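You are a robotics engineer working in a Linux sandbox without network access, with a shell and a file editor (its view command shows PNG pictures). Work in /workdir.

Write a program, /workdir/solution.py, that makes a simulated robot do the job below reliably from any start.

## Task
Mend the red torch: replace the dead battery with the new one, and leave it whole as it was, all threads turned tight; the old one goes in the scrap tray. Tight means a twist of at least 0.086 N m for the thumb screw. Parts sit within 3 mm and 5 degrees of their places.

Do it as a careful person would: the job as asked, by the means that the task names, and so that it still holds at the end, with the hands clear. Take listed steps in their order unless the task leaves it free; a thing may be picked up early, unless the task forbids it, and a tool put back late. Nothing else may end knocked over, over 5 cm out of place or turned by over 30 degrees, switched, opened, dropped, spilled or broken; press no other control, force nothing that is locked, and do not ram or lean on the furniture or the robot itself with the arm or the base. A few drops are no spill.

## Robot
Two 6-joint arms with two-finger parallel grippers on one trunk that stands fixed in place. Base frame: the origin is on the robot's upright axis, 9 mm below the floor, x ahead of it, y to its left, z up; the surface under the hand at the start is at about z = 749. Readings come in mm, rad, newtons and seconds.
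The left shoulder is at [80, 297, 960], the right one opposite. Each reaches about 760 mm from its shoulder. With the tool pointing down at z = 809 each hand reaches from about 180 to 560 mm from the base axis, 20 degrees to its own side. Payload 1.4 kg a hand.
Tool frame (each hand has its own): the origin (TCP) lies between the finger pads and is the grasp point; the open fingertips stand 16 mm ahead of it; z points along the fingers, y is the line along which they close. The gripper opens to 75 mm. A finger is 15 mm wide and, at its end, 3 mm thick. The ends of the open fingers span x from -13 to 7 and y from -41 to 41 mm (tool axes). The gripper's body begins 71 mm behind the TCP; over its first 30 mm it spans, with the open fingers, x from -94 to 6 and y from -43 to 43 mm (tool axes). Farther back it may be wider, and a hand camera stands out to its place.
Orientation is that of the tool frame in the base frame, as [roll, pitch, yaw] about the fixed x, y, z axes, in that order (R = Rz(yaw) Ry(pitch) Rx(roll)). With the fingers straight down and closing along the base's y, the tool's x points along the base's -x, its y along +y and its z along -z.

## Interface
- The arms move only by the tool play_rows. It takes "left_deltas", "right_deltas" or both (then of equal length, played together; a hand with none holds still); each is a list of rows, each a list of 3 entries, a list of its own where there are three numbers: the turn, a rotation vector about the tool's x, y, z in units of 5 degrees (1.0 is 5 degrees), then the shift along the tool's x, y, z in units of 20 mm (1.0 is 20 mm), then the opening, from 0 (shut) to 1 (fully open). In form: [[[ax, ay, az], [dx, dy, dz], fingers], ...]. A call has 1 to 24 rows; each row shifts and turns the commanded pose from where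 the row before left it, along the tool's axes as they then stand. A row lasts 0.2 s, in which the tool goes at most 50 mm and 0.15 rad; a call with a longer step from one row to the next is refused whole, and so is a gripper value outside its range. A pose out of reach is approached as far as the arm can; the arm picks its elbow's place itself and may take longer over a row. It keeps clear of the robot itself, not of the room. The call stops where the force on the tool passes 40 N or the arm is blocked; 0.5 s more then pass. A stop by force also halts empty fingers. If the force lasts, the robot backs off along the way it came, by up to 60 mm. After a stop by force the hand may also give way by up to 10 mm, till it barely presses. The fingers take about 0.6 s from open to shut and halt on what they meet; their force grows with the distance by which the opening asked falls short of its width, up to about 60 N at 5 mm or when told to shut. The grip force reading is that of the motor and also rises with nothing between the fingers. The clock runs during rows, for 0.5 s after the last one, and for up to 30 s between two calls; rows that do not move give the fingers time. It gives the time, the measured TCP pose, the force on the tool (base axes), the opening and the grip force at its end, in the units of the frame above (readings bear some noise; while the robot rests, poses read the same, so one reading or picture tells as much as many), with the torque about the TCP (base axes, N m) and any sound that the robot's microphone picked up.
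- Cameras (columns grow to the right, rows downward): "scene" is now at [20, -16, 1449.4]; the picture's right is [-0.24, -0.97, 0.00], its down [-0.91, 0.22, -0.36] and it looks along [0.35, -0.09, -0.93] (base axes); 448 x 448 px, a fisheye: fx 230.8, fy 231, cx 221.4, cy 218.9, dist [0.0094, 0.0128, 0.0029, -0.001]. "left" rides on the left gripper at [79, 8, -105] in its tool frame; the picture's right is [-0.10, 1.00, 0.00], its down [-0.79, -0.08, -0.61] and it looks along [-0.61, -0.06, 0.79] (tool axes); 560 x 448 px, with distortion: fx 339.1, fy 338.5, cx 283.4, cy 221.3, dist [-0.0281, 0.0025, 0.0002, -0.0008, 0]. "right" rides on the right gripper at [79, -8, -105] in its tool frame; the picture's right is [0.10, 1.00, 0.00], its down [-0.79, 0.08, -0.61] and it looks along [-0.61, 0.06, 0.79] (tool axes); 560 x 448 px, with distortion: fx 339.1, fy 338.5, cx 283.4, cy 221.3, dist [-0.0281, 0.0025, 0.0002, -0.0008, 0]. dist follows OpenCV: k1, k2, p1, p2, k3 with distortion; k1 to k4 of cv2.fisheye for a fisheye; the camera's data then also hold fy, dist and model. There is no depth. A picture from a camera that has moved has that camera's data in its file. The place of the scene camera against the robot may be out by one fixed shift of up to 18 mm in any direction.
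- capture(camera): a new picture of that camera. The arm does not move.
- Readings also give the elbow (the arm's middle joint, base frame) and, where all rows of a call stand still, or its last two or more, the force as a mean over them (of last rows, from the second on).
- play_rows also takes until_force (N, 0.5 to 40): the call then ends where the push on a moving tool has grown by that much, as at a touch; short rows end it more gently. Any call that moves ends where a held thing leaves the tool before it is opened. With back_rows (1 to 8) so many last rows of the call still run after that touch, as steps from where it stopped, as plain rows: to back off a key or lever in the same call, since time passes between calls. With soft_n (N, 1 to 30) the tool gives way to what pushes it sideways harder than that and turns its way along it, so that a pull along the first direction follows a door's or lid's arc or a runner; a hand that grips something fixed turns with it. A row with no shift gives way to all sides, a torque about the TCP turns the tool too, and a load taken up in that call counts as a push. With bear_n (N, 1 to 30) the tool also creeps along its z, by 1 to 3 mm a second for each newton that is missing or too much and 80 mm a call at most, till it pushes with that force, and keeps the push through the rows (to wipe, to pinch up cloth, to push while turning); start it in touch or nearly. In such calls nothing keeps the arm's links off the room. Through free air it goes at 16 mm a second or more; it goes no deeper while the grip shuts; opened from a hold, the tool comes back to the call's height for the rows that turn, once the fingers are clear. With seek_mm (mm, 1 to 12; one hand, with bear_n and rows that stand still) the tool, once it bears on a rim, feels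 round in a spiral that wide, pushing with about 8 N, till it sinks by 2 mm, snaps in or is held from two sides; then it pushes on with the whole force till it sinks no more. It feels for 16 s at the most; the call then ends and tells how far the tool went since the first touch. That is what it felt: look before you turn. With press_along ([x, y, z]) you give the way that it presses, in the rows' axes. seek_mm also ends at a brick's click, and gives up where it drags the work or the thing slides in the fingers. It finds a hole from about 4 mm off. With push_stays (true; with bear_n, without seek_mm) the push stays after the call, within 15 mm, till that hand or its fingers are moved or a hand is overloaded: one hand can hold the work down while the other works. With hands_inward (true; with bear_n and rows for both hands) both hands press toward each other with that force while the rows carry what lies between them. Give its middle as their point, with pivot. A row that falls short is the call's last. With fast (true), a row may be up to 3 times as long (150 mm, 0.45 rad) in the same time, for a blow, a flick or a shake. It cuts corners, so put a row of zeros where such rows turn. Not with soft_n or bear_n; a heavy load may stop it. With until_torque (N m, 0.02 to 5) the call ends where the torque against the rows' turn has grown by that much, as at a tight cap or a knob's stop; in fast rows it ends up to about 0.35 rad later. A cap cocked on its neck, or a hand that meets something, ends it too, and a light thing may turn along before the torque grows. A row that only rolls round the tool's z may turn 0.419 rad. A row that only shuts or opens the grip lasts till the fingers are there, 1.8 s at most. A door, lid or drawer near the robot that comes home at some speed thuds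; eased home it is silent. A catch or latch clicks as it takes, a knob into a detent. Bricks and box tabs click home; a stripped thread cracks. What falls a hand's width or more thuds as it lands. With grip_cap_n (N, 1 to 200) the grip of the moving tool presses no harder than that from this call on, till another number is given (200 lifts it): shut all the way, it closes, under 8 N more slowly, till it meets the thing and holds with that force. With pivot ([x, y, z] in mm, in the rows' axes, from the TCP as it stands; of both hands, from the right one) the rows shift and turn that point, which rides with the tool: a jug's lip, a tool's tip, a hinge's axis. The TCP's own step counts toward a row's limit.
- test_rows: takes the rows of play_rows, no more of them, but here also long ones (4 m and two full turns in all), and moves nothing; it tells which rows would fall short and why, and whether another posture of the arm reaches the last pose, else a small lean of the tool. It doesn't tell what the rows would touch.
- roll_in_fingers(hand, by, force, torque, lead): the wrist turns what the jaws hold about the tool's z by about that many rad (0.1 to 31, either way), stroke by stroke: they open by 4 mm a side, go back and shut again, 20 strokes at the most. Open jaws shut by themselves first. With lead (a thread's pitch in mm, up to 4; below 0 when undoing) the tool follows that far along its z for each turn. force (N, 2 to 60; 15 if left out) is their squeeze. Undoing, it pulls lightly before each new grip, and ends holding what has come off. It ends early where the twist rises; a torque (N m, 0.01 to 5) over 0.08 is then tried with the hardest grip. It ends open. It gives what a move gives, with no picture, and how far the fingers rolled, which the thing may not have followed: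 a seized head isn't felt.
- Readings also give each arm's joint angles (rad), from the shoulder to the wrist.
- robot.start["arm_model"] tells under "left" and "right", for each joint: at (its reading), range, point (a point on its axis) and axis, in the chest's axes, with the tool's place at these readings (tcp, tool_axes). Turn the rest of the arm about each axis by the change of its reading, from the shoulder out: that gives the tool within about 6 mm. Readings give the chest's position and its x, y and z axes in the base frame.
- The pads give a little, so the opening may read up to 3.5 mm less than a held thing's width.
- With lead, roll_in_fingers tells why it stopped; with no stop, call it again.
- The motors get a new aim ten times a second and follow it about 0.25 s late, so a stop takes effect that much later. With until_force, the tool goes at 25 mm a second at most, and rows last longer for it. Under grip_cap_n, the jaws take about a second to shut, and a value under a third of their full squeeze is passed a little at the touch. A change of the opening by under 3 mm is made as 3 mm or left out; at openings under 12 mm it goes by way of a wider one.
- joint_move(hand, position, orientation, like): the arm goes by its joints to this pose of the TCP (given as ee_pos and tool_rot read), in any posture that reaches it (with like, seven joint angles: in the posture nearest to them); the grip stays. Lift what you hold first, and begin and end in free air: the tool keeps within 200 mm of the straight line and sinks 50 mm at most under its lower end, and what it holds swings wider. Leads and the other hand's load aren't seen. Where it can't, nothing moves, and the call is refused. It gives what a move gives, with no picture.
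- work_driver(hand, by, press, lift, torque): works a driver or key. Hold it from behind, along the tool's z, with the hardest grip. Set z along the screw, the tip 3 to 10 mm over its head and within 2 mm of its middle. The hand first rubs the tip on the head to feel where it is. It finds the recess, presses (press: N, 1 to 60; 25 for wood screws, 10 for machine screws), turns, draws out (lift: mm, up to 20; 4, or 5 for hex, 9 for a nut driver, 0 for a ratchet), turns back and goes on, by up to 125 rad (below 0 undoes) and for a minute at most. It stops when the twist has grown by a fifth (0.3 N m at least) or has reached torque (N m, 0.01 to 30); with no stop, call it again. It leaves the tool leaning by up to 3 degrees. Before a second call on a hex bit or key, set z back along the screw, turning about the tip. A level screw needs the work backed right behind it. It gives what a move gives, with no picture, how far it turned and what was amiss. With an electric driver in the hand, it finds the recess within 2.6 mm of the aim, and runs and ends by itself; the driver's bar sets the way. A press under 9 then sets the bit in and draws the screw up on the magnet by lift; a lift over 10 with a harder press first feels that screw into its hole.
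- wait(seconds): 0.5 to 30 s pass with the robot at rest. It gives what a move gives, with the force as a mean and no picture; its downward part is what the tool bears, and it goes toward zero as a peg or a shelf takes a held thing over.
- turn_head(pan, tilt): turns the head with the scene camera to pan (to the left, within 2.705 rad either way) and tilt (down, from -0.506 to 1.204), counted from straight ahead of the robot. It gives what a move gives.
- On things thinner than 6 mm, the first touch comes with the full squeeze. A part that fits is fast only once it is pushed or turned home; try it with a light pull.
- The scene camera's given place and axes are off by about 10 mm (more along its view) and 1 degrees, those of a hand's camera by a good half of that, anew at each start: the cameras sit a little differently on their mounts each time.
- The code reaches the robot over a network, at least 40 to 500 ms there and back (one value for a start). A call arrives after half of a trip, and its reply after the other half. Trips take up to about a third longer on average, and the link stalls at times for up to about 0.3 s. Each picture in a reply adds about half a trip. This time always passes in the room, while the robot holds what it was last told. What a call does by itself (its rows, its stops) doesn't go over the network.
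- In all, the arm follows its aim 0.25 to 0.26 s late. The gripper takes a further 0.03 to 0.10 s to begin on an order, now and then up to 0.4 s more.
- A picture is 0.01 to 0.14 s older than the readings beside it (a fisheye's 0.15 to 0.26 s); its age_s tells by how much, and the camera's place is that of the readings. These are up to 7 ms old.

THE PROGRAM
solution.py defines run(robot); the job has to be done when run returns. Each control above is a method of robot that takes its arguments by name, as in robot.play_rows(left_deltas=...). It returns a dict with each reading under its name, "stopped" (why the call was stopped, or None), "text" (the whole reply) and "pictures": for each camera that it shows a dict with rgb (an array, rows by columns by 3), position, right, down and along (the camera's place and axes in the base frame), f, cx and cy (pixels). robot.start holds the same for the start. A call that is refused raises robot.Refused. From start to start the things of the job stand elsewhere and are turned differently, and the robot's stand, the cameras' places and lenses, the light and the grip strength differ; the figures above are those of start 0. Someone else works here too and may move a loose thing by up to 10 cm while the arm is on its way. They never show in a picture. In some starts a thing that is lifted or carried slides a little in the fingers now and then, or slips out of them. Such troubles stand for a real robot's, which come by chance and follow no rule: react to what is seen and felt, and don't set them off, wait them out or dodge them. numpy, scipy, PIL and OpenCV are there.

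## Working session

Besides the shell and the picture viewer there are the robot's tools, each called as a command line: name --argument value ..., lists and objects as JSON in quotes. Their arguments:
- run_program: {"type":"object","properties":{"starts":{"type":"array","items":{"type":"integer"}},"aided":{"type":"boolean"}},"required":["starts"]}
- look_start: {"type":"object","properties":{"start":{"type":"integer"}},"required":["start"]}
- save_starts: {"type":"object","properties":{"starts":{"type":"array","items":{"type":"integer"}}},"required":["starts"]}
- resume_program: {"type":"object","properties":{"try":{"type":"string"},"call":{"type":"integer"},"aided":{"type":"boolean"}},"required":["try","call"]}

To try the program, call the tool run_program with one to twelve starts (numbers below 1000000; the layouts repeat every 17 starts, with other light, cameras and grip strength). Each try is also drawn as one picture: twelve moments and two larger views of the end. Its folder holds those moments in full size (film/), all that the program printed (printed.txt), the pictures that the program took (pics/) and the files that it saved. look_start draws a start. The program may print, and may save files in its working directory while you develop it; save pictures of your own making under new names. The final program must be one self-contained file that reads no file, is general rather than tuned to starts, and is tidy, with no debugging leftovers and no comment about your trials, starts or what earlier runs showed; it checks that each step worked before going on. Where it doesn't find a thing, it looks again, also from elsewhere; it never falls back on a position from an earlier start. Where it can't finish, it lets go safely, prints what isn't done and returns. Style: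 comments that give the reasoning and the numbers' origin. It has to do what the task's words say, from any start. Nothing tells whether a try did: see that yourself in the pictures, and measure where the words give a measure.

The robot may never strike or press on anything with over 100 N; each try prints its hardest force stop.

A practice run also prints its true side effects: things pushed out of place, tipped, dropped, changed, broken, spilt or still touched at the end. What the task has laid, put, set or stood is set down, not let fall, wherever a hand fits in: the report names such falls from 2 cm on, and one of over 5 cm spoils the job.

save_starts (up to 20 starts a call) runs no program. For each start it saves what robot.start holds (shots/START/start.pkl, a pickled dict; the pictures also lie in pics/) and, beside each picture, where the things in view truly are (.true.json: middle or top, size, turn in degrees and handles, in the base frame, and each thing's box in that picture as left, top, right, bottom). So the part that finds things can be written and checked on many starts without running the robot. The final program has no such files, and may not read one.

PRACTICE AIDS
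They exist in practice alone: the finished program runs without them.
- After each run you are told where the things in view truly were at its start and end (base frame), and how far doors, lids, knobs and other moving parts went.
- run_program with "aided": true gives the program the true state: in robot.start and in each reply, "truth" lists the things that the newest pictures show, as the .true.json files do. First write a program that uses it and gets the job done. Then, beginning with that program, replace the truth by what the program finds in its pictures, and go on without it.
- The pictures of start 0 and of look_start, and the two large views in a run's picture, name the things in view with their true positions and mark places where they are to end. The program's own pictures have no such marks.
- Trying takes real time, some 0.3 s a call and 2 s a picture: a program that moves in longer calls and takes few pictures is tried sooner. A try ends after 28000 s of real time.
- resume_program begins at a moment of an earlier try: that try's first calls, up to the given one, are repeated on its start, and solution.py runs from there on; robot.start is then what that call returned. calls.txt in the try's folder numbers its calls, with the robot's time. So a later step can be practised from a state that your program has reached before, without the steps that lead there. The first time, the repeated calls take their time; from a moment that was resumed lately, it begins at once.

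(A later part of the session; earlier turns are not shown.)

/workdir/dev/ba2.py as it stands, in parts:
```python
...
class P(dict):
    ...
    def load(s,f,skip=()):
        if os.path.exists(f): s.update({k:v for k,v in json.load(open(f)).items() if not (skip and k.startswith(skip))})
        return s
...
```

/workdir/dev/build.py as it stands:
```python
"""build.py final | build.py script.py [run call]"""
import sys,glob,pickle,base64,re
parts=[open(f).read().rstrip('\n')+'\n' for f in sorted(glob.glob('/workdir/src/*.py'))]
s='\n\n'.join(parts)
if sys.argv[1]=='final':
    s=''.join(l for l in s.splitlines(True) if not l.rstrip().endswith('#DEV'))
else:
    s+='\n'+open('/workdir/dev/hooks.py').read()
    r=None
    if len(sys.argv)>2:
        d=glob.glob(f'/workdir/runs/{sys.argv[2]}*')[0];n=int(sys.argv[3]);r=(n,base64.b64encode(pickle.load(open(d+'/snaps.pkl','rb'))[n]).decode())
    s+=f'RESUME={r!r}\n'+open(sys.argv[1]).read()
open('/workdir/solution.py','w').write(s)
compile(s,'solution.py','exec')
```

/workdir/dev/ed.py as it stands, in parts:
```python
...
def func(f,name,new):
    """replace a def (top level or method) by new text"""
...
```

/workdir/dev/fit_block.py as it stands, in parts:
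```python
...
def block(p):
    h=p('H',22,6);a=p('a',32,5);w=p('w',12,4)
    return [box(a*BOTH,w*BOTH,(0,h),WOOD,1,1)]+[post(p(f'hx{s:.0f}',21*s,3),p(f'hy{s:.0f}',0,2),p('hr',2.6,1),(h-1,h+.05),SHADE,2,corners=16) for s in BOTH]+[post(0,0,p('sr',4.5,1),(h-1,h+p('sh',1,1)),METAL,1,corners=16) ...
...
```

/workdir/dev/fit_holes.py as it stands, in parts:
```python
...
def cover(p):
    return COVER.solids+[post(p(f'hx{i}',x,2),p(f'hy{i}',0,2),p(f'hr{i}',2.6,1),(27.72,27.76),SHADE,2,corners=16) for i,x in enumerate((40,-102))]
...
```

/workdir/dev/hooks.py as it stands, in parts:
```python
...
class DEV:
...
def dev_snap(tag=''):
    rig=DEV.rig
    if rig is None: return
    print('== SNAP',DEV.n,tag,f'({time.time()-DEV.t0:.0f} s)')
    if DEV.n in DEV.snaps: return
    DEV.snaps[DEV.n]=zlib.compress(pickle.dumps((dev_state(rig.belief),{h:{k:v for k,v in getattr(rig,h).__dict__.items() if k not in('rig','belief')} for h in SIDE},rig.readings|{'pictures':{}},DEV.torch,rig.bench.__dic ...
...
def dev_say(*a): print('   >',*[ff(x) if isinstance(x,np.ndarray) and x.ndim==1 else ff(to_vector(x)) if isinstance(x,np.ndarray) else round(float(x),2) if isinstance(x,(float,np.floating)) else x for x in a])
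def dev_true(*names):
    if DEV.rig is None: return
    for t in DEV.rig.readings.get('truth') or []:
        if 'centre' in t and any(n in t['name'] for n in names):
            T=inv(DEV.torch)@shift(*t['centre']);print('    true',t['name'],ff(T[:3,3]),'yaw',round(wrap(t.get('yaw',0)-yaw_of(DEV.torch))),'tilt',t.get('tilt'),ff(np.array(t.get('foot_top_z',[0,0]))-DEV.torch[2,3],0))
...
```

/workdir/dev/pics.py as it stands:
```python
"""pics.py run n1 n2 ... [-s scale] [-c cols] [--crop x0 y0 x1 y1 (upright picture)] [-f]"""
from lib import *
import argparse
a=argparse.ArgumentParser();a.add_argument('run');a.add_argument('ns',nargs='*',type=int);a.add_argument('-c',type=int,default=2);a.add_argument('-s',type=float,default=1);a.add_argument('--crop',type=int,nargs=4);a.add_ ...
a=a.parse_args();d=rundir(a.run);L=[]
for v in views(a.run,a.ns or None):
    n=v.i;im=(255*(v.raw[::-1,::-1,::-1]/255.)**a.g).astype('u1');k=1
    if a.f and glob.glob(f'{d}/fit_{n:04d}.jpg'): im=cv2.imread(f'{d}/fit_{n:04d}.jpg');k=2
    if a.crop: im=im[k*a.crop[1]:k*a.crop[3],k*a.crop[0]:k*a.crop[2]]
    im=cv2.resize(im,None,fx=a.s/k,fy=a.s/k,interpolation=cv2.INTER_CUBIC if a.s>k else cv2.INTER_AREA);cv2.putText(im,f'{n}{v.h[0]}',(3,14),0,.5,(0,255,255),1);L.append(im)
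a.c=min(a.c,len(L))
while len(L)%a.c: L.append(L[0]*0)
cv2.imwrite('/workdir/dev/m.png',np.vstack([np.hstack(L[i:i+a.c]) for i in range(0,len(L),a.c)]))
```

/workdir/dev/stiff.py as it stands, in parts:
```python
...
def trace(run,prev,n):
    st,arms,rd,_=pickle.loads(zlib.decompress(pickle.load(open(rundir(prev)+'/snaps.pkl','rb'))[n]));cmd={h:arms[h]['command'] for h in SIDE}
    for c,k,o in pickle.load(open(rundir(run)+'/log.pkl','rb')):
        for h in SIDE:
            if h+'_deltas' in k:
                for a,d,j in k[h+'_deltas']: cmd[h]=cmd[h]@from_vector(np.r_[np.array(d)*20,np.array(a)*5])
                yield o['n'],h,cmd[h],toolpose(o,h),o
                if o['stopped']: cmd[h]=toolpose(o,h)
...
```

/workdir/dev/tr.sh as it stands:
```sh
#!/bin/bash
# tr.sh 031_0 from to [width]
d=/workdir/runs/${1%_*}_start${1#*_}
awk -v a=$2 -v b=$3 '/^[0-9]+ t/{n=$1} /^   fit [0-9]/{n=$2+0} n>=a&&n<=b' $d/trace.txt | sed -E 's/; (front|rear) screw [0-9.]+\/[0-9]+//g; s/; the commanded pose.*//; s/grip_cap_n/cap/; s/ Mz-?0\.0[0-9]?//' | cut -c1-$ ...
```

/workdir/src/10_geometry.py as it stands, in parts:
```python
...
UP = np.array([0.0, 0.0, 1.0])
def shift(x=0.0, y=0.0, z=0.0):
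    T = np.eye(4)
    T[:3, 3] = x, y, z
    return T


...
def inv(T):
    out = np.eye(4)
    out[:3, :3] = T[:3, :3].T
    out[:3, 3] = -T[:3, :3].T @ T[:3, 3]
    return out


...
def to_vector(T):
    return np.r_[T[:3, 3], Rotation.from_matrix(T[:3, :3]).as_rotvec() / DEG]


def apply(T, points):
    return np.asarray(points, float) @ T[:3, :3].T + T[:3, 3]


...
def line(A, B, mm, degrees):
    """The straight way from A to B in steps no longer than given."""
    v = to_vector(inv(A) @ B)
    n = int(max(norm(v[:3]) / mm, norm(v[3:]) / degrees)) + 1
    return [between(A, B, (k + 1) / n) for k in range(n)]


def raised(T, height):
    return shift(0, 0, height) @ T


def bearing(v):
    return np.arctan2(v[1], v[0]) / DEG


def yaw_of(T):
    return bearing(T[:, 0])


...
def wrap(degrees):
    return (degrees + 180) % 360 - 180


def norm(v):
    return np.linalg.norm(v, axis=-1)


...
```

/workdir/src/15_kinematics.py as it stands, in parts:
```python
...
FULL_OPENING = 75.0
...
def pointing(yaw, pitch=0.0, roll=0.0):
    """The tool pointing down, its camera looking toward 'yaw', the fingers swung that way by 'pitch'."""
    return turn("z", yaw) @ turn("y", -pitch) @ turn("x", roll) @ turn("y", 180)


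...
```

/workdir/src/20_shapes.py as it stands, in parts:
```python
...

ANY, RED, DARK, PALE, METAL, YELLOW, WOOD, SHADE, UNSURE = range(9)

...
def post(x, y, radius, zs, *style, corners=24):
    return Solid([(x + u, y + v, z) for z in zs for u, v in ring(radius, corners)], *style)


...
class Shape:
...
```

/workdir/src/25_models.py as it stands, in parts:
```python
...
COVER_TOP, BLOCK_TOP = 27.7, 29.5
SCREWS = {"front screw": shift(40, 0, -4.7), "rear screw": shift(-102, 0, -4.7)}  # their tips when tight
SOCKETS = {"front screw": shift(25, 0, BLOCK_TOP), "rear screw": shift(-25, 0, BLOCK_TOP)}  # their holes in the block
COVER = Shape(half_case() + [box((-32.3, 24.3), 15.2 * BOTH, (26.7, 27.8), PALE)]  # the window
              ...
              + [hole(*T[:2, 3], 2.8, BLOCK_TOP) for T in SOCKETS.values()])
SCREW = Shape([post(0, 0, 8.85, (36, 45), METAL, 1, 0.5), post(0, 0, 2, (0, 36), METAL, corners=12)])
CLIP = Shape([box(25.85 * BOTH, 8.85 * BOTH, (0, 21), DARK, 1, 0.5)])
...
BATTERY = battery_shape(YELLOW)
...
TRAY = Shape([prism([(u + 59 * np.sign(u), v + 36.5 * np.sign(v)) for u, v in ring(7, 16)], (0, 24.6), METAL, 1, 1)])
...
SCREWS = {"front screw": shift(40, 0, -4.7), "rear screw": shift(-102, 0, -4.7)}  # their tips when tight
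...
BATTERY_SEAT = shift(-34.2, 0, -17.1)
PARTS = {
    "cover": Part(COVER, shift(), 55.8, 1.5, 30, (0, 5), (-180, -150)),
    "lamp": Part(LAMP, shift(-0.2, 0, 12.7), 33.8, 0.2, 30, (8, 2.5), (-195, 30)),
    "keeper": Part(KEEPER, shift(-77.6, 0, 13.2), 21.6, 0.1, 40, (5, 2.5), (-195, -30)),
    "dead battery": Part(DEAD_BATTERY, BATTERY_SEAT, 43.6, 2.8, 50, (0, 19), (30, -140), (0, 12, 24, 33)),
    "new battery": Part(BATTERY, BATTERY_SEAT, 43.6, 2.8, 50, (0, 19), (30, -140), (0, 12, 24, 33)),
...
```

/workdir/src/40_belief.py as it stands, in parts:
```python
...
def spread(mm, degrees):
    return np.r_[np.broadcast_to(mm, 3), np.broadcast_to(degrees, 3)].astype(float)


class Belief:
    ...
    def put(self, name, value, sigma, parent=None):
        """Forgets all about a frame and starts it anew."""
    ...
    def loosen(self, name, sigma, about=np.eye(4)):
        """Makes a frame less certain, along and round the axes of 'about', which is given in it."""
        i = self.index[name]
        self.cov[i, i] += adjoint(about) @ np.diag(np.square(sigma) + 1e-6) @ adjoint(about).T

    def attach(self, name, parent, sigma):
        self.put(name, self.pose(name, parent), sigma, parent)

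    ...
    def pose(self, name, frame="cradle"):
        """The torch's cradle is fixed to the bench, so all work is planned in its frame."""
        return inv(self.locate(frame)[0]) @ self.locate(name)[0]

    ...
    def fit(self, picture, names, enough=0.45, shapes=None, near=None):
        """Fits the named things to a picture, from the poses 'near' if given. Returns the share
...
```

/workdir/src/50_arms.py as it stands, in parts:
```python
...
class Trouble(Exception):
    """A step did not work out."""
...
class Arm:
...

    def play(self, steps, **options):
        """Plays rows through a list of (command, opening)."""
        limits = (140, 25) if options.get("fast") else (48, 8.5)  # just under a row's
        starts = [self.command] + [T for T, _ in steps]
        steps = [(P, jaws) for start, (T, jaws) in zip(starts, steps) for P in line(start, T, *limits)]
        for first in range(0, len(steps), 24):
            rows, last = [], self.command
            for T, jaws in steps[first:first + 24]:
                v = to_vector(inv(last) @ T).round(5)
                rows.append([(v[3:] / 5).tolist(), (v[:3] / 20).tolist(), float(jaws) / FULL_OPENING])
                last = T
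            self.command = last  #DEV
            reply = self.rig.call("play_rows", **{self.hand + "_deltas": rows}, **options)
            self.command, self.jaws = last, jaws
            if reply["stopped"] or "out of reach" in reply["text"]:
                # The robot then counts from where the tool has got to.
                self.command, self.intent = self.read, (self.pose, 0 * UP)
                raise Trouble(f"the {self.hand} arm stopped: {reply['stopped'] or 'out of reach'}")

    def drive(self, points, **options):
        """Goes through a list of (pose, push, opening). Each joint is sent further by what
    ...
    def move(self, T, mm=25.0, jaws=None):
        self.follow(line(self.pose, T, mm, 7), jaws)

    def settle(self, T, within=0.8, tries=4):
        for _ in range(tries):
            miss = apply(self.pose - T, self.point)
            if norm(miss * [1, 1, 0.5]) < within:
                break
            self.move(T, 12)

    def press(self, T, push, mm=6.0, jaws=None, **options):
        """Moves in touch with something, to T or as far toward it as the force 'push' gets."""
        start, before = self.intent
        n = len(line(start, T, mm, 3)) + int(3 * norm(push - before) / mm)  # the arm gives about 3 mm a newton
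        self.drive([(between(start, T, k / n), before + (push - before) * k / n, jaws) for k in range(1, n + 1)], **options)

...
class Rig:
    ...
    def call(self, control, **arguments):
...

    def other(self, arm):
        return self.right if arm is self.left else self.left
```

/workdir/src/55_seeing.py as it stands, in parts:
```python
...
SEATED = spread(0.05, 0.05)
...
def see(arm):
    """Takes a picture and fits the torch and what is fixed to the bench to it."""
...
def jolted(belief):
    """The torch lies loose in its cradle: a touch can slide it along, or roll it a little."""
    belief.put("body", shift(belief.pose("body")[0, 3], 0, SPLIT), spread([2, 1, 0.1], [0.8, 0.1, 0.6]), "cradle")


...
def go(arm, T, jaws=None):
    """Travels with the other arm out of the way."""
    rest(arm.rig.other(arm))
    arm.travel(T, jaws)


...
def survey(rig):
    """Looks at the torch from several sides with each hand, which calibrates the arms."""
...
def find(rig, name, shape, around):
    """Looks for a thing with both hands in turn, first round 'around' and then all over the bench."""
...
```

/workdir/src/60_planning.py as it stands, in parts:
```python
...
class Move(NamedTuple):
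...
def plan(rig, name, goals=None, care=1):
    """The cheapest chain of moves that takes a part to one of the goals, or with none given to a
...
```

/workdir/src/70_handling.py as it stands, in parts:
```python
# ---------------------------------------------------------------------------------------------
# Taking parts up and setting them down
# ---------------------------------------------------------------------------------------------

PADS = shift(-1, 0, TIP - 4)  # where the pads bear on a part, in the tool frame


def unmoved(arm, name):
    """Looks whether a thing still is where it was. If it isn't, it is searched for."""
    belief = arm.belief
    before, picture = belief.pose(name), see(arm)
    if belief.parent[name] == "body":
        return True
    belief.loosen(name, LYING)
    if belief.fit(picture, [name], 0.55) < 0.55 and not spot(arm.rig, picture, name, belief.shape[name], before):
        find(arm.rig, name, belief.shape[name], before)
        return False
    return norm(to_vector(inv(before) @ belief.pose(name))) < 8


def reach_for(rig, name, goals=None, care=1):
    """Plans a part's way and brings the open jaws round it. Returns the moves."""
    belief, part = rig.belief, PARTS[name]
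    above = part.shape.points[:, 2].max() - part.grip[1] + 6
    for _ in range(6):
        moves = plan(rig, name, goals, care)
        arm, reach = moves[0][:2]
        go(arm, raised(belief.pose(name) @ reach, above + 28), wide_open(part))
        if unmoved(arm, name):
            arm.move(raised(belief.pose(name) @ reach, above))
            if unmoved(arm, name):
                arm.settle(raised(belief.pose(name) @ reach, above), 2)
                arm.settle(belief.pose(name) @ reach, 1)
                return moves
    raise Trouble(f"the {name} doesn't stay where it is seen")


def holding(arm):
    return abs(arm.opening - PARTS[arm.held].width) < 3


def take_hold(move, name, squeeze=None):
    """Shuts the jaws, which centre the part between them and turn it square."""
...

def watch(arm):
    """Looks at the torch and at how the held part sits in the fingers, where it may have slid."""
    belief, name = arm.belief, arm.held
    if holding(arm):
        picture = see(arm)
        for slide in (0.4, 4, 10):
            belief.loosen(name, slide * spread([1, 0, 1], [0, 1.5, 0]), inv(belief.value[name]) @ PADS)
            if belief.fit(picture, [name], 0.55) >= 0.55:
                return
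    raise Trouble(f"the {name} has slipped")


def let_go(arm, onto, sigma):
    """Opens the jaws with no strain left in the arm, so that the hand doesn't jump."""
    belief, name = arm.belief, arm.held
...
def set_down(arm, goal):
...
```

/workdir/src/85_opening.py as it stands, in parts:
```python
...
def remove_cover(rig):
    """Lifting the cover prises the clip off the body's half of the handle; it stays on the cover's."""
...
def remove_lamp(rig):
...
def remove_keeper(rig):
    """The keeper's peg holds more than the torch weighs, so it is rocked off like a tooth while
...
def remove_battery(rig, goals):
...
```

```bash
cd /workdir && python3 - <<'E'
from dev.ed import *
sub('20','WOOD, SHADE, UNSURE = range(9)','WOOD, SHADE, MIRROR, UNSURE = range(10)')
sub('25','SCREW = Shape([post(0, 0, 8.85, (36, 45), METAL, 1, 0.5), post(0, 0, 2, (0, 36), METAL, corners=12)])',
'''SCREW = Shape([post(0, 0, 8.85, (44.9, 45), METAL), post(0, 0, 8.85, (36, 44.9), MIRROR, 0.7),
               post(0, 0, 2, (0, 36), MIRROR, 0.7, corners=12)])''')
func('50','play','''
    def play(self, steps, **options):
        """Plays rows through a list of (command, opening)."""
        limits = (140, 25) if options.get("fast") else (48, 8.5)  # just under a row's
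        starts = [self.command] + [T for T, _ in steps]
        steps = [(P, jaws) for start, (T, jaws) in zip(starts, steps) for P in line(start, T, *limits)]
        for first in range(0, len(steps), 24):
            rows, last = [], self.command
            for T, jaws in steps[first:first + 24]:
                v = to_vector(inv(last) @ T).round(5)
                rows.append([(v[3:] / 5).tolist(), (v[:3] / 20).tolist(), float(jaws) / FULL_OPENING])
                last = T
            self.command = last  #DEV
            reply = self.rig.call("play_rows", **{self.hand + "_deltas": rows}, **options)
            self.command, self.jaws = last, jaws
            if reply["stopped"] or "out of reach" in reply["text"]:
                # The robot then counts from where the tool has got to.
                self.command, self.intent = self.read, (self.pose, 0 * UP)
                raise Trouble(f"the {self.hand} arm {reply['stopped'] or 'is out of reach'}")
''')
sub('50','''    def other(self, arm):''','''    def heard(self, sound):
        """Whether that sound has come since the last time of asking."""
        sounds, self.sounds = self.sounds, []
        return sound in " ".join(sounds)

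    def other(self, arm):''')
func('70','watch','''
def watch(arm):
    """Looks at the torch and at how the held part sits in the fingers, where it may have slid."""
    belief, name = arm.belief, arm.held
    if not holding(arm):
        raise Trouble(f"the {name} has slipped out")
    picture = see(arm)
    before = belief.cov.copy()
    for slide in (0.4, 3, 8):
        belief.loosen(name, slide * spread([1, 0, 1], [0, 1.5, 0]), inv(belief.value[name]) @ PADS)
        if belief.fit(picture, [name], 0.5) >= 0.5:
            return
    belief.cov = before
''')
func('70','let_go','''
def open_jaws(arm, onto, sigma):
    """Opens the jaws with no strain left in the arm, so that the hand doesn't jump."""
    belief, name = arm.belief, arm.held
    belief.load[arm.hand] = 0.0
    arm.press(arm.pose, 0 * UP, 12)
    belief.attach(name, onto, sigma)
    arm.held = None
    arm.grip(min(arm.opening + 14, FULL_OPENING))


def let_go(arm, onto, sigma):
    open_jaws(arm, onto, sigma)
    arm.move(raised(arm.pose, 45))
''')
open('src/70_handling.py','a').write('''

class Fitting:
    """The held part on its way into a seat, which is given in the frame of another thing."""

    def __init__(self, arm, frame, seat):
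        self.arm, self.belief, self.name, self.frame, self.seat = arm, arm.belief, arm.held, frame, seat

    def tool(self, height, x=0.0, y=0.0):
        return self.belief.pose(self.frame) @ shift(x, y, height) @ self.seat @ inv(self.belief.value[self.name])

    @property
    def height(self):
        return (self.belief.pose(self.name, self.frame) - self.seat)[2, 3]

    def enter(self, rim):
        """Lowers the part past the height 'rim', where it can catch. The arm lands within about a
        millimetre; if that misses, the part is rubbed across the spot till it drops in."""
        arm = self.arm
        go(arm, self.tool(rim + 22))
        watch(arm)
        for attempt in range(5):
            arm.settle(self.tool(rim + 5), 0.8)
            watch(arm)
            arm.settle(self.tool(rim + 3), 0.6)
            dev_say("hover", inv(self.seat) @ self.belief.pose(self.name, self.frame))  #DEV
            arm.press(self.tool(rim - 7), 0 * UP, 3)
            dev_say("down", self.height)  #DEV
            if self.height > rim - 3.5:
                star = [r * turn("z", a + 25 * attempt)[:2, 0] for a in (0, 60, 120) for r in (1, 2, 1, 0, -1, -2, -1, 0)]
                arm.drive([(self.tool(rim - 6, *2.5 * p), 0 * UP, None) for p in star])
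                arm.press(self.tool(rim - 8), 0 * UP)
                dev_say("rubbed", self.height)  #DEV
            if self.height < rim - 3.5:
                return
            jolted(self.belief)
        raise Trouble(f"the {self.name} doesn't go in")
''')
open('src/80_screws.py','w').write('''# ---------------------------------------------------------------------------------------------
# The thumb screws
# ---------------------------------------------------------------------------------------------

class Knob:
    """Turns a thumb screw with the fingertips, in strokes as long as the wrist allows, and carries
    it between the torch and the block."""

    PITCH = 0.7  # M4
    HEAD = 41  # the middle of the head over the screw's tip

    def __init__(self, rig, name):
        self.belief, self.name = rig.belief, name
        choices = []
        for self.arm, self.lean in itertools.product(rig.arms, (0, 15, 24, 32, 40)):
            sweep, at_block = (np.ptp(self.span(frame)) for frame in ("body", "block"))
            choices.append((min(sweep, 2 * at_block) - self.lean, self.arm, self.lean))
        merit, self.arm, self.lean = max(choices, key=lambda choice: choice[0])
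        if merit < 20:
            raise Trouble(f"no hand can work the {name}")
        self.low, self.high = self.span("body")
        self.screw, self.yaw = rig.belief.pose(name), None
        dev_say(name, self.arm.hand, self.lean, self.low, self.high)  #DEV

    def seat(self, frame):
        return (SOCKETS if frame == "block" else SCREWS)[self.name]

    def tool(self, screw, yaw, height=0.0):
        """The pads on the head of a screw at that pose. A lean brings the wrist, which stands
        beside the fingers' line, over the screw and so saves reach."""
        return shift(*apply(screw, (self.HEAD + height) * UP)) @ pointing(yaw, self.lean) @ inv(PADS)

    def span(self, frame):
        """The least and the greatest yaw of the hand at the screw's place in the torch or the block."""
        screw = self.belief.pose(frame) @ self.seat(frame)
        yaws = bearing(screw[:3, 3] - self.arm.shoulder) + np.arange(-116, 117, 4.0)
        room = self.arm.room(np.array([[self.tool(screw, yaw, height) for yaw in yaws] for height in (0, 50)])).min(0)
        barred = np.flatnonzero(np.r_[True, room < 7, True])
        k = np.diff(barred).argmax()
        return yaws[[barred[k], max(barred[k], barred[k + 1] - 2)]]

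    def look(self):
        belief, name = self.belief, self.name
        jolted(belief)
        picture = see(self.arm)
        belief.loosen(name, spread([0.1, 0.1, 1], 0.3))
        if belief.fit(picture, [name], 0.3) < 0.3:
            raise Trouble(f"the {name} isn't where it was")
        self.screw = belief.pose(name)

    def grip(self, yaw, squeeze):
        """Takes the head with the hand at that yaw, coming from afar or from the last stroke's end."""
        arm = self.arm
        if self.yaw is None:
            go(arm, self.tool(self.screw, yaw, 25), 40)
            self.look()
            arm.move(self.tool(self.screw, yaw, 2), 15)
        else:
            self.release()
            arm.drive([(self.tool(self.screw, a), 0 * UP, 34) for a in self.yaws(yaw)], fast=True)
        self.look()
        self.yaw = yaw
        arm.settle(self.tool(self.screw, yaw), 1, 3)
        grasp = self.tool(np.eye(4), yaw - yaw_of(self.screw))
        take_hold(Move(arm, grasp, grasp, None), self.name, squeeze)

    def yaws(self, end):
        return np.linspace(self.yaw, end, int(abs(end - self.yaw) / 23.5) + 2)[1:]

    def release(self):
        """Leaves the screw standing in the cover."""
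        self.arm.held, self.belief.load[self.arm.hand] = None, 0.0
        height = (inv(self.belief.pose("body") @ self.seat("body")) @ self.screw)[2, 3]
        self.belief.put(self.name, raised(self.seat("body"), height), spread([0.3, 0.3, 1], 0.3), "cover")
        self.arm.drive([(self.tool(self.screw, self.yaw), 0 * UP, jaws) for jaws in (None, 34, 34)])

    def turn(self, end, push, **options):
        """One stroke, which follows the thread. A light push keeps the torch from walking."""
        start, yaws = self.yaw, self.yaws(end)
        try:
            self.arm.drive([(self.tool(self.screw, a, (a - start) / 360 * self.PITCH), -push * UP, None) for a in yaws],
                           fast=True, **options)
        finally:
            middle = (start + end) / 2
            self.yaw = middle + wrap(yaw_of(self.arm.pose) + 180 - middle)

    def insert(self, frame, rim):
        """Feeds the held screw into its hole in the cover or the block, and leaves it there."""
        spin = turn("z", self.span(frame).mean() + 180 - yaw_of(inv(self.belief.value[self.name])))
        fitting = Fitting(self.arm, frame, self.seat(frame) @ spin)
        fitting.enter(rim - fitting.seat[2, 3])
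        self.arm.press(fitting.tool(-2), 0 * UP)
        dev_say("depth", fitting.height)  #DEV
        if fitting.height > 12:
            raise Trouble(f"the {self.name} sticks in its hole")
        let_go(self.arm, frame, SEATED)
        self.belief.put(self.name, raised(self.seat(frame), 4 * (frame == "cover")), spread([0.5, 0.5, 1], 1.2), frame)
        self.yaw = None
        self.look()


def remove_screw(rig, name):
    knob = Knob(rig, name)
    arm, sweep = knob.arm, (knob.high - knob.low) / 360
    for turns in np.arange(sweep, 14, sweep):
        knob.grip(knob.low, 50 if turns == sweep else 25)
        if turns < 4.8:  # five turns of the thread are in the body
            knob.turn(knob.high, 2)
            continue
        # A screw that is let go at the thread's end catches again, so it is drawn up while turning.
        knob.turn(knob.high - 30, -0.5)
        knob.yaw = knob.high
        arm.press(knob.tool(knob.screw, knob.high, 15), 0 * UP)
        if drawn_out(arm) > 11:
            arm.press(raised(arm.pose, 28), 0 * UP)
            knob.insert("block", BLOCK_TOP)
            return
        arm.press(knob.tool(knob.screw, knob.high), 0 * UP)
    raise Trouble(f"the {name} doesn't come free")


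def fit_screw(rig, name):
    knob = Knob(rig, name)
    knob.grip(knob.span("block").mean(), 30)
    knob.arm.press(raised(knob.arm.pose, 42), 0 * UP)
    knob.insert("cover", COVER_TOP)


def tighten_screw(rig, name):
    knob = Knob(rig, name)
    arm = knob.arm
    for _ in range(int(12 * 360 / (knob.high - knob.low))):
        knob.grip(knob.high, 30)
        try:
            knob.turn(knob.low, 2.5, until_torque=0.1)
            dev_say("twist", arm.twist)  #DEV
        except Trouble as trouble:
            dev_say(str(trouble), knob.yaw)  #DEV
            return
''')
sub('25','''{"front screw": shift(25, 0, BLOCK_TOP), "rear screw": shift(-25, 0, BLOCK_TOP)}  # their holes in the block''','''{"front screw": shift(25, 0, 3), "rear screw": shift(-25, 0, 3)}  # and when they stand in the block''')
open('src/70_handling.py','a').write('''

def drawn_out(arm):
    """How far the held part is over its seat. A part that sticks brings the torch up with it."""
    belief = arm.belief
    belief.loosen("body", spread([2, 1, 4], [3, 3, 0.5]))
    see(arm)
    height = Fitting(arm, "body", PARTS[arm.held].seat).height
    dev_say("out", height, belief.pose("body"))  #DEV
    jolted(belief)
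    return height
''')
open('src/87_closing.py','w').write('''# ---------------------------------------------------------------------------------------------
# Putting the torch together
# ---------------------------------------------------------------------------------------------

def off_seat(arm, name, seat, doubt=1.0):
    """Looks how far a part is off its seat: a shift in mm and a turn in degrees."""
    belief = arm.belief
    jolted(belief)
    belief.loosen(name, doubt * spread([1, 1, 1.5], 1.2))
    belief.fit(see(arm), [name])
    miss = to_vector(inv(seat) @ belief.pose(name, "body"))
    dev_say("off seat", name, miss)  #DEV
    return miss


def press_home(arm, T, jaws, forces):
    """Pushes down with the fingertips at T, harder each time, till something clicks."""
    arm.move(raised(T, 22), jaws=jaws)
    arm.settle(raised(T, 12), 1)
    arm.rig.heard("")
    for force in forces:
        arm.press(T, -force * UP, 4)
        if arm.rig.heard("click"):
            break
    arm.press(raised(T, 10), 0 * UP, 12)
    arm.move(raised(T, 40))
''')
E
cat > dev/x_open.py <<'E'
def main(rig,b,L,R):
    survey(rig)
    find(rig,'tray',TRAY,shift(190,-60,0));dev_true('tray');dev_say(b.pose('tray'))
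    find(rig,'new battery',BATTERY,shift(170,60,0));dev_true('new');dev_say(b.pose('new battery'));dev_snap('surveyed')
    tray=[b.pose('tray')@shift(0,0,4)@turn('z',a) for a in (0,180)];seat=[b.pose('body')@BATTERY_SEAT]
    rig.bench.kept=[apply(m.goal,BATTERY.skin) for m in plan(rig,'dead battery',tray)+plan(rig,'new battery',seat,8)]
    for n in SCREWS: remove_screw(rig,n);dev_snap(n)
    remove_cover(rig);dev_snap('cover');remove_lamp(rig);dev_snap('lamp');remove_keeper(rig);dev_snap('keeper');remove_battery(rig,tray);dev_snap('battery')
    while norm(b.pose('dead battery','tray')[:2,3])>25:
        m=reach_for(rig,'dead battery',tray)[0];take_hold(m,'dead battery');set_down(m.arm,m.goal);dev_true('dead')
    dev_snap('scrapped')
    while 1:
        m=reach_for(rig,'new battery',seat,8);take_hold(m[0],'new battery')
        if len(m)==1: break
        set_down(m[0].arm,m[0].goal);dev_true('new')
E
python3 dev/build.py dev/x_open.py
```

```text
(no output)
```

run_program --starts '[0,4,8]' --aided true

```text
start 0: the program ran to its end; ended at 415 s after 251 calls; force stops 0; side effects: wt dead is still touched; picture: runs/049_start0/film.png
truly, at the start (base frame, mm): new battery middle [600.0, -52.0, 764.0], turned -117.0 degrees; case cover middle [442.0, 164.0, 809.0], turned -51.0 degrees; grip clip middle [456.0, 222.0, 793.0], turned -51.0 degrees; thumb screw middle [366.0, 234.0, 808.0], turned -51.0 degrees; scrap tray top [459.0, -76.0, 753.0], turned -51.0 degrees; torch body middle [442.0, 164.0, 786.0], turned -51.0 degrees; scrap tray middle [459.0, -76.0, 762.0], turned -51.0 degrees; leaflet middle [694.0, 335.0, 882.0], turned -57.0 degrees; brown mailer right lid wing middle [196.0, 575.0, 751.0], turned to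 0.0 degrees (shut 90.0, open 0.0)
truly, at the end (base frame, mm): new battery middle [600.0, -52.0, 764.0], turned -117.0 degrees; side lamp middle [313.0, 315.0, 754.0], turned -50.0 degrees; case cover middle [315.0, 84.0, 769.0], turned -50.0 degrees; battery keeper middle [265.0, 248.0, 755.0], turned -50.0 degrees; grip clip middle [329.0, 141.0, 760.0], turned -50.0 degrees; thumb screw middle [355.0, 396.0, 776.0], turned -83.0 degrees; thumb screw middle [389.0, 357.0, 776.0], turned -109.0 degrees; dead battery middle [460.0, -76.0, 781.0], turned -51.0 degrees; scrap tray top [459.0, -76.0, 753.0], turned -51.0 degrees; scrap tray middle [459.0, -76.0, 762.0], turned -51.0 degrees; torch body middle [442.0, 164.0, 786.0], turned -50.0 degrees
truly, parts that move: brown mailer right lid wing turns from 90 (shut) to 0 (open) degrees: 0 at the start, 0 to 0 on the way, 0 at the end; brown mailer lid turns from 90 (shut) to 0 (open) degrees: -0 at the start, -0 to -0 on the way, -0 at the end; brown mailer back wall turns from 90 (shut) to 0 (open) degrees: -0 at the start, -0 to -0 on the way, -0 at the end; brown mailer front wall turns from 90 (shut) to 0 (open) degrees: 0 at the start, 0 to 0 on the way, 0 at the end; brown mailer left lid wing turns from 90 (shut) to 0 (open) degrees: 0 at the start, 0 to 0 on the way, 0 at the end; brown mailer left back ear turns from 90 (shut) to 0 (open) degrees: 0 at the start, 0 to 0 on the way, 0 at the end; brown mailer right inner wall turns from 90 (shut) to 0 (open) degrees: -0 at the start, -0 to -0 on the way, -0 at the end; brown mailer right back ear turns from 90 (shut) to 0 (open) degrees: 0 at the start, 0 to 0 on the way, 0 at the end
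FAILED Trouble('something is in the way under the dead battery')

start 4: the program ran to its end; ended at 552 s after 330 calls; force stops 0; side effects: wt battery is still touched; picture: runs/049_start4/film.png
truly, at the start (base frame, mm): new battery middle [650.0, -77.0, 757.0], turned 52.0 degrees; case cover middle [490.0, 64.0, 802.0], turned -46.0 degrees; grip clip middle [500.0, 123.0, 785.0], turned -46.0 degrees; thumb screw middle [409.0, 127.0, 801.0], turned -46.0 degrees; thumb screw middle [507.0, 25.0, 801.0], turned -46.0 degrees; scrap tray top [525.0, -174.0, 746.0], turned -46.0 degrees; torch body middle [490.0, 64.0, 779.0], turned -46.0 degrees; scrap tray middle [525.0, -174.0, 755.0], turned -46.0 degrees; brown mailer right lid wing middle [213.0, 455.0, 744.0], turned to 0.0 degrees (shut 90.0, open 0.0)
truly, at the end (base frame, mm): new battery middle [342.0, -52.0, 757.0], turned -45.0 degrees; case cover middle [290.0, 161.0, 762.0], turned -106.0 degrees; battery keeper middle [346.0, 65.0, 747.0], turned -76.0 degrees; dead battery middle [523.0, -177.0, 761.0], turned -46.0 degrees; scrap tray top [525.0, -174.0, 746.0], turned -46.0 degrees; torch body middle [493.0, 61.0, 779.0], turned -46.0 degrees; scrap tray middle [525.0, -174.0, 755.0], turned -46.0 degrees
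truly, parts that move: brown mailer right lid wing turns from 90 (shut) to 0 (open) degrees: 0 at the start, 0 to 0 on the way, 0 at the end; brown mailer lid turns from 90 (shut) to 0 (open) degrees: -0 at the start, -0 to -0 on the way, -0 at the end; brown mailer tuck flap turns from 90 (shut) to 0 (open) degrees: -0 at the start, -0 to -0 on the way, -0 at the end; brown mailer back wall turns from 90 (shut) to 0 (open) degrees: -0 at the start, -0 to -0 on the way, -0 at the end; brown mailer left lid wing turns from 90 (shut) to 0 (open) degrees: 0 at the start, 0 to 0 on the way, 0 at the end; brown mailer left back ear turns from 90 (shut) to 0 (open) degrees: 0 at the start, 0 to 0 on the way, 0 at the end; brown mailer right inner wall turns from 90 (shut) to 0 (open) degrees: -0 at the start, -0 to -0 on the way, -0 at the end; brown mailer right wall top turns from 90 (shut) to 0 (open) degrees: -0 at the start, -0 to -0 on the way, -0 at the end

start 8: the program ran to its end; ended at 382 s after 264 calls; force stops 0; side effects: wt battery is still touched; picture: runs/049_start8/film.png
truly, at the start (base frame, mm): new battery middle [467.0, 218.0, 753.0], turned -5.0 degrees; case cover middle [386.0, 132.0, 797.0], turned -44.0 degrees; grip clip middle [393.0, 191.0, 781.0], turned -44.0 degrees; thumb screw middle [302.0, 192.0, 796.0], turned -44.0 degrees; thumb screw middle [405.0, 94.0, 796.0], turned -44.0 degrees; scrap tray top [581.0, -4.0, 742.0], turned -3.0 degrees; torch body middle [386.0, 132.0, 775.0], turned -44.0 degrees; leaflet middle [603.0, 346.0, 871.0], turned -47.0 degrees; scrap tray middle [581.0, -4.0, 750.0], turned -3.0 degrees
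truly, at the end (base frame, mm): new battery middle [467.0, 218.0, 753.0], turned -5.0 degrees; side lamp middle [238.0, 267.0, 742.0], turned -74.0 degrees; case cover middle [311.0, 24.0, 757.0], turned -44.0 degrees; battery keeper middle [457.0, -26.0, 743.0], turned -134.0 degrees; grip clip middle [319.0, 83.0, 749.0], turned -44.0 degrees; dead battery middle [581.0, -6.0, 757.0], turned -2.0 degrees; scrap tray top [581.0, -4.0, 742.0], turned -3.0 degrees; torch body middle [388.0, 131.0, 775.0], turned -43.0 degrees; leaflet middle [603.0, 346.0, 871.0], turned -47.0 degrees; scrap tray middle [581.0, -4.0, 750.0], turned -3.0 degrees
truly, parts that move: brown mailer tuck flap turns from 90 (shut) to 0 (open) degrees: -0 at the start, -0 to -0 on the way, -0 at the end; brown mailer lid turns from 90 (shut) to 0 (open) degrees: -0 at the start, -0 to -0 on the way, -0 at the end; brown mailer back wall turns from 90 (shut) to 0 (open) degrees: -0 at the start, -0 to -0 on the way, -0 at the end; brown mailer right lid wing turns from 90 (shut) to 0 (open) degrees: 0 at the start, 0 to 0 on the way, 0 at the end; brown mailer right inner wall turns from 90 (shut) to 0 (open) degrees: -0 at the start, -0 to -0 on the way, -0 at the end; brown mailer front wall turns from 90 (shut) to 0 (open) degrees: 0 at the start, 0 to 0 on the way, 0 at the end; brown mailer left lid wing turns from 90 (shut) to 0 (open) degrees: 0 at the start, 0 to 0 on the way, 0 at the end
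```

```bash
cd /workdir && cat > dev/sm.sh <<'E'
#!/bin/bash
# summary of a trace: sm.sh 049_0 [from] [to]
d=/workdir/runs/${1%_*}_start${1#*_}
awk -v a=${2:-0} -v b=${3:-99999} '/^[0-9]+ t/{n=$1} /^   fit [0-9]/{n=$2+0} n>=a&&n<=b' $d/trace.txt | grep -E '^   >|SNAP|NO z|stopped|heard|^[A-Z]' | grep -v -E '> plan|> hover|> depth|^Traceback' | sed -E "s/^   > //; s/== SNAP/#/; s/ \([0-9]+ s\)//; s/ t[0-9]+ .*push/ push/; s/ Mz.*\{/ /; s/; the commanded.*//; s/^   fit ([0-9]+[lr] [0-9.]+) NO z[0-9.]+ ([a-z ]+) .*/NO \1 \2/" | cut -c1-${W:-100} | tr '\n' '|'; echo
E
chmod +x dev/sm.sh; for s in 0 4 8; do dev/sm.sh 049_$s; done; dev/tr.sh 049_0 244 251 150 | head -12
```

```text
196.1 -125.5 -0.6 0.1 0.1 0.1|267.0 1.0 -0.1 0.1 -0.0 -66.4|# 22 surveyed|front screw left 0 -89.33 138.67|out 15.92 0.5 -1.3 40.4 -0.6 -0.5 0.1|down 19.97|# 92 front screw|rear screw left 0 -77.88 154.12|out 18.33 -0.6 -0.3 39.3 -0.6 0.1 -0.1|down 24.65|rubbed 24.7|down 19.27|# 168 rear screw|175 push[-0.1 -0.2 0.2] 'heard': 'pop'}|# 185 cover|# 202 lamp|213 push[0.2 -0.2 -7.4] 'heard': 'pop'}|# 224 keeper|hold 14.74 -87.4 -20.5 62.3 -121.9 -5.0 2.8|NO 246l 0.16 dead battery|NO 246l 0.38 dead battery|NO 246l 0.41 dead battery|# 251 end|
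197.3 -126.1 -0.1 -0.1 -0.1 -0.1|213.2 30.7 0.0 0.0 -0.1 98.5|# 21 surveyed|front screw left 32 -57.34 86.66|out 3.51 2.4 -0.4 42.7 -0.7 -0.0 -0.7|out 19.45 3.1 -0.9 41.3 0.1 0.1 0.0|down 19.69|# 128 front screw|rear screw left 0 -96.18 131.82|out 17.41 4.4 -1.2 39.7 -0.1 0.2 0.1|down 19.92|# 199 rear screw|208 push[0.0 0.0 -0.1] 'heard': 'pop'}|# 218 cover|# 238 lamp|248 push[-0.2 0.1 -7.6] 'heard': 'pop'}|# 259 keeper|hold 18 -82.9 -19.7 62.5 -121.9 -4.6 2.6|NO 270r 0.31 cradle|NO 270r 0.48 cradle|# 290 battery|NO 293r 0.01 dead battery|# 308 scrapped|# 330 end|
234.7 49.1 -0.0 -0.2 0.3 41.9|-1.9 131.1 -0.0 -0.0 0.0 37.9|# 25 surveyed|front screw left 0 -102.7 129.3|out 18.81 1.4 0.6 39.7 -0.0 0.3 0.6|down 20.39|# 98 front screw|rear screw left 0 -95.98 136.02|out 18.82 0.9 0.7 38.9 0.1 0.2 0.0|down 18.99|# 165 rear screw|174 push[0.2 0.2 -0.2] 'heard': 'pop'}|# 184 cover|# 203 lamp|215 push[-0.1 0.2 -8.0] 'heard': 'pop'}|NO 218l 0.34 keeper|# 226 keeper|hold 18 24.7 -11.1 62.3 6.8 -155.2 -86.0|# 257 battery|# 257 scrapped|# 264 end|
244 t398 R4  tip[-89.1 -7.0 61.3] r[-175.3 -0.1 -58.4] push[-0.2 -2.3 0.5] o0.0 g46 
245 t400 R4  tip[-83.3 -65.0 129.3] r[-175.2 -0.0 -58.5] push[-0.1 -2.3 0.4] o0.0 g46 
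   fit 246l 0.98 z2.1 cradle 0.98/83 [-0.9 -1.3 -0.1 -0.2 0.0 -0.1]; block 0.00/0; body 0.99/134
   fit 246l 0.16 NO z2.8 dead battery 0.16/191 [2.8 -0.1 1.1 0.0 -1.3 0.1]
   fit 246l 0.38 NO z4.5 dead battery 0.38/180 [13.6 -0.0 0.2 0.1 -13.4 -0.7]
   fit 246l 0.41 NO z2.7 dead battery 0.41/180 [13.9 -0.0 0.1 0.1 -13.5 -0.7]
    true dead battery -27.2 3.1 88.0 yaw 0 tilt 20 58 119
    true torch body 0.0 14.5 37.0 yaw 1 tilt 0 1 73
247 t406 R22  tip[164.7 -300.9 225.8] r[79.2 15.0 0.0] push[0.1 0.3 -0.9] o74.4 g0 
248 t412 L22  tip[194.7 -127.6 65.6] r[-0.1 16.1 -0.2] push[-0.8 0.1 -0.2] o43.6 g47 
   fit: not in view cradle
   fit: not in view cradle
```

```bash
cd /workdir && dev/tr.sh 049_0 228 243 130 | grep -v '^   fit'; dev/tr.sh 049_0 248 251 130 | sed -n 4,9p; cd dev; python3 pics.py 049_0 235 237 246 249 -f -c 2 -s 1.1
```

```text
229 t375 L1  tip[-33.1 0.9 58.0] r[0.3 15.9 -0.3] push[-0.2 -0.1 1.0] o75.0 g0 
230 t376 L2  tip[-32.1 -0.3 41.9] r[0.5 16.0 -0.5] push[0.1 0.2 -0.2] o75.0 g0 
231 t377 L1  tip[-32.7 1.8 41.4] r[0.3 16.2 -0.2] push[-0.2 -0.1 0.3] o75.0 g0 
232 t378 L1  tip[-33.6 -0.4 41.0] r[0.5 15.8 -0.6] push[0.0 0.2 0.2] o75.0 g0 
233 t380 L2 cap=50 tip[-33.7 -0.5 41.0] r[0.5 15.8 -0.6] push[0.0 0.1 0.1] o43.6 g47 
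   > hold 14.74 -87.4 -20.5 62.3 -121.9 -5.0 2.8
234 t385 R22  tip[-80.4 -65.2 131.8] r[-175.5 -0.2 -57.9] push[-0.2 -0.3 0.3] o0.0 g46 
236 t387 R4  tip[-89.3 -6.9 66.1] r[-175.5 -0.2 -57.9] push[-0.3 -0.2 0.1] o0.0 g46 
238 t389 R1  tip[-87.9 -6.4 61.8] r[-175.3 0.3 -58.1] push[0.1 -0.8 0.3] o0.0 g46 
239 t391 R8  tip[-88.6 -11.3 51.4] r[-174.9 0.2 -56.5] push[0.6 2.5 -12.3] Mz0.12 o0.0 g46 
240 t392 L3  tip[-35.0 -0.2 43.7] r[0.5 15.7 -0.7] push[-1.2 -0.5 4.3] o43.6 g46 
241 t394 L3  tip[-35.4 -0.1 44.5] r[0.3 15.7 -0.8] push[-3.0 -1.1 10.3] o43.6 g47 
242 t395 L3  tip[-36.6 -0.8 48.8] r[0.2 15.1 -1.0] push[-3.3 -1.3 13.3] o43.6 g47 
243 t397 L4  tip[-31.3 2.0 90.4] r[0.1 16.8 -0.0] push[-0.0 -0.1 -2.2] o43.6 g48 
   fit 249l 0.50 z3.8 dead battery 0.50/209 [3.6 -0.1 -1.5 -0.0 -0.9 0.2]
250 t414 L3  tip[191.9 -125.4 35.5] r[-0.1 14.7 0.1] push[-0.3 -0.1 0.0] o43.6 g47 
251 t415 L3  tip[192.6 -124.5 33.9] r[0.2 15.2 -0.4] push[0.9 0.3 -4.5] o43.6 g47 
Traceback (most recent call last):
  File "solution.py", line 1886, in run
    main(rig,rig.belief,rig.left,rig.right)
```

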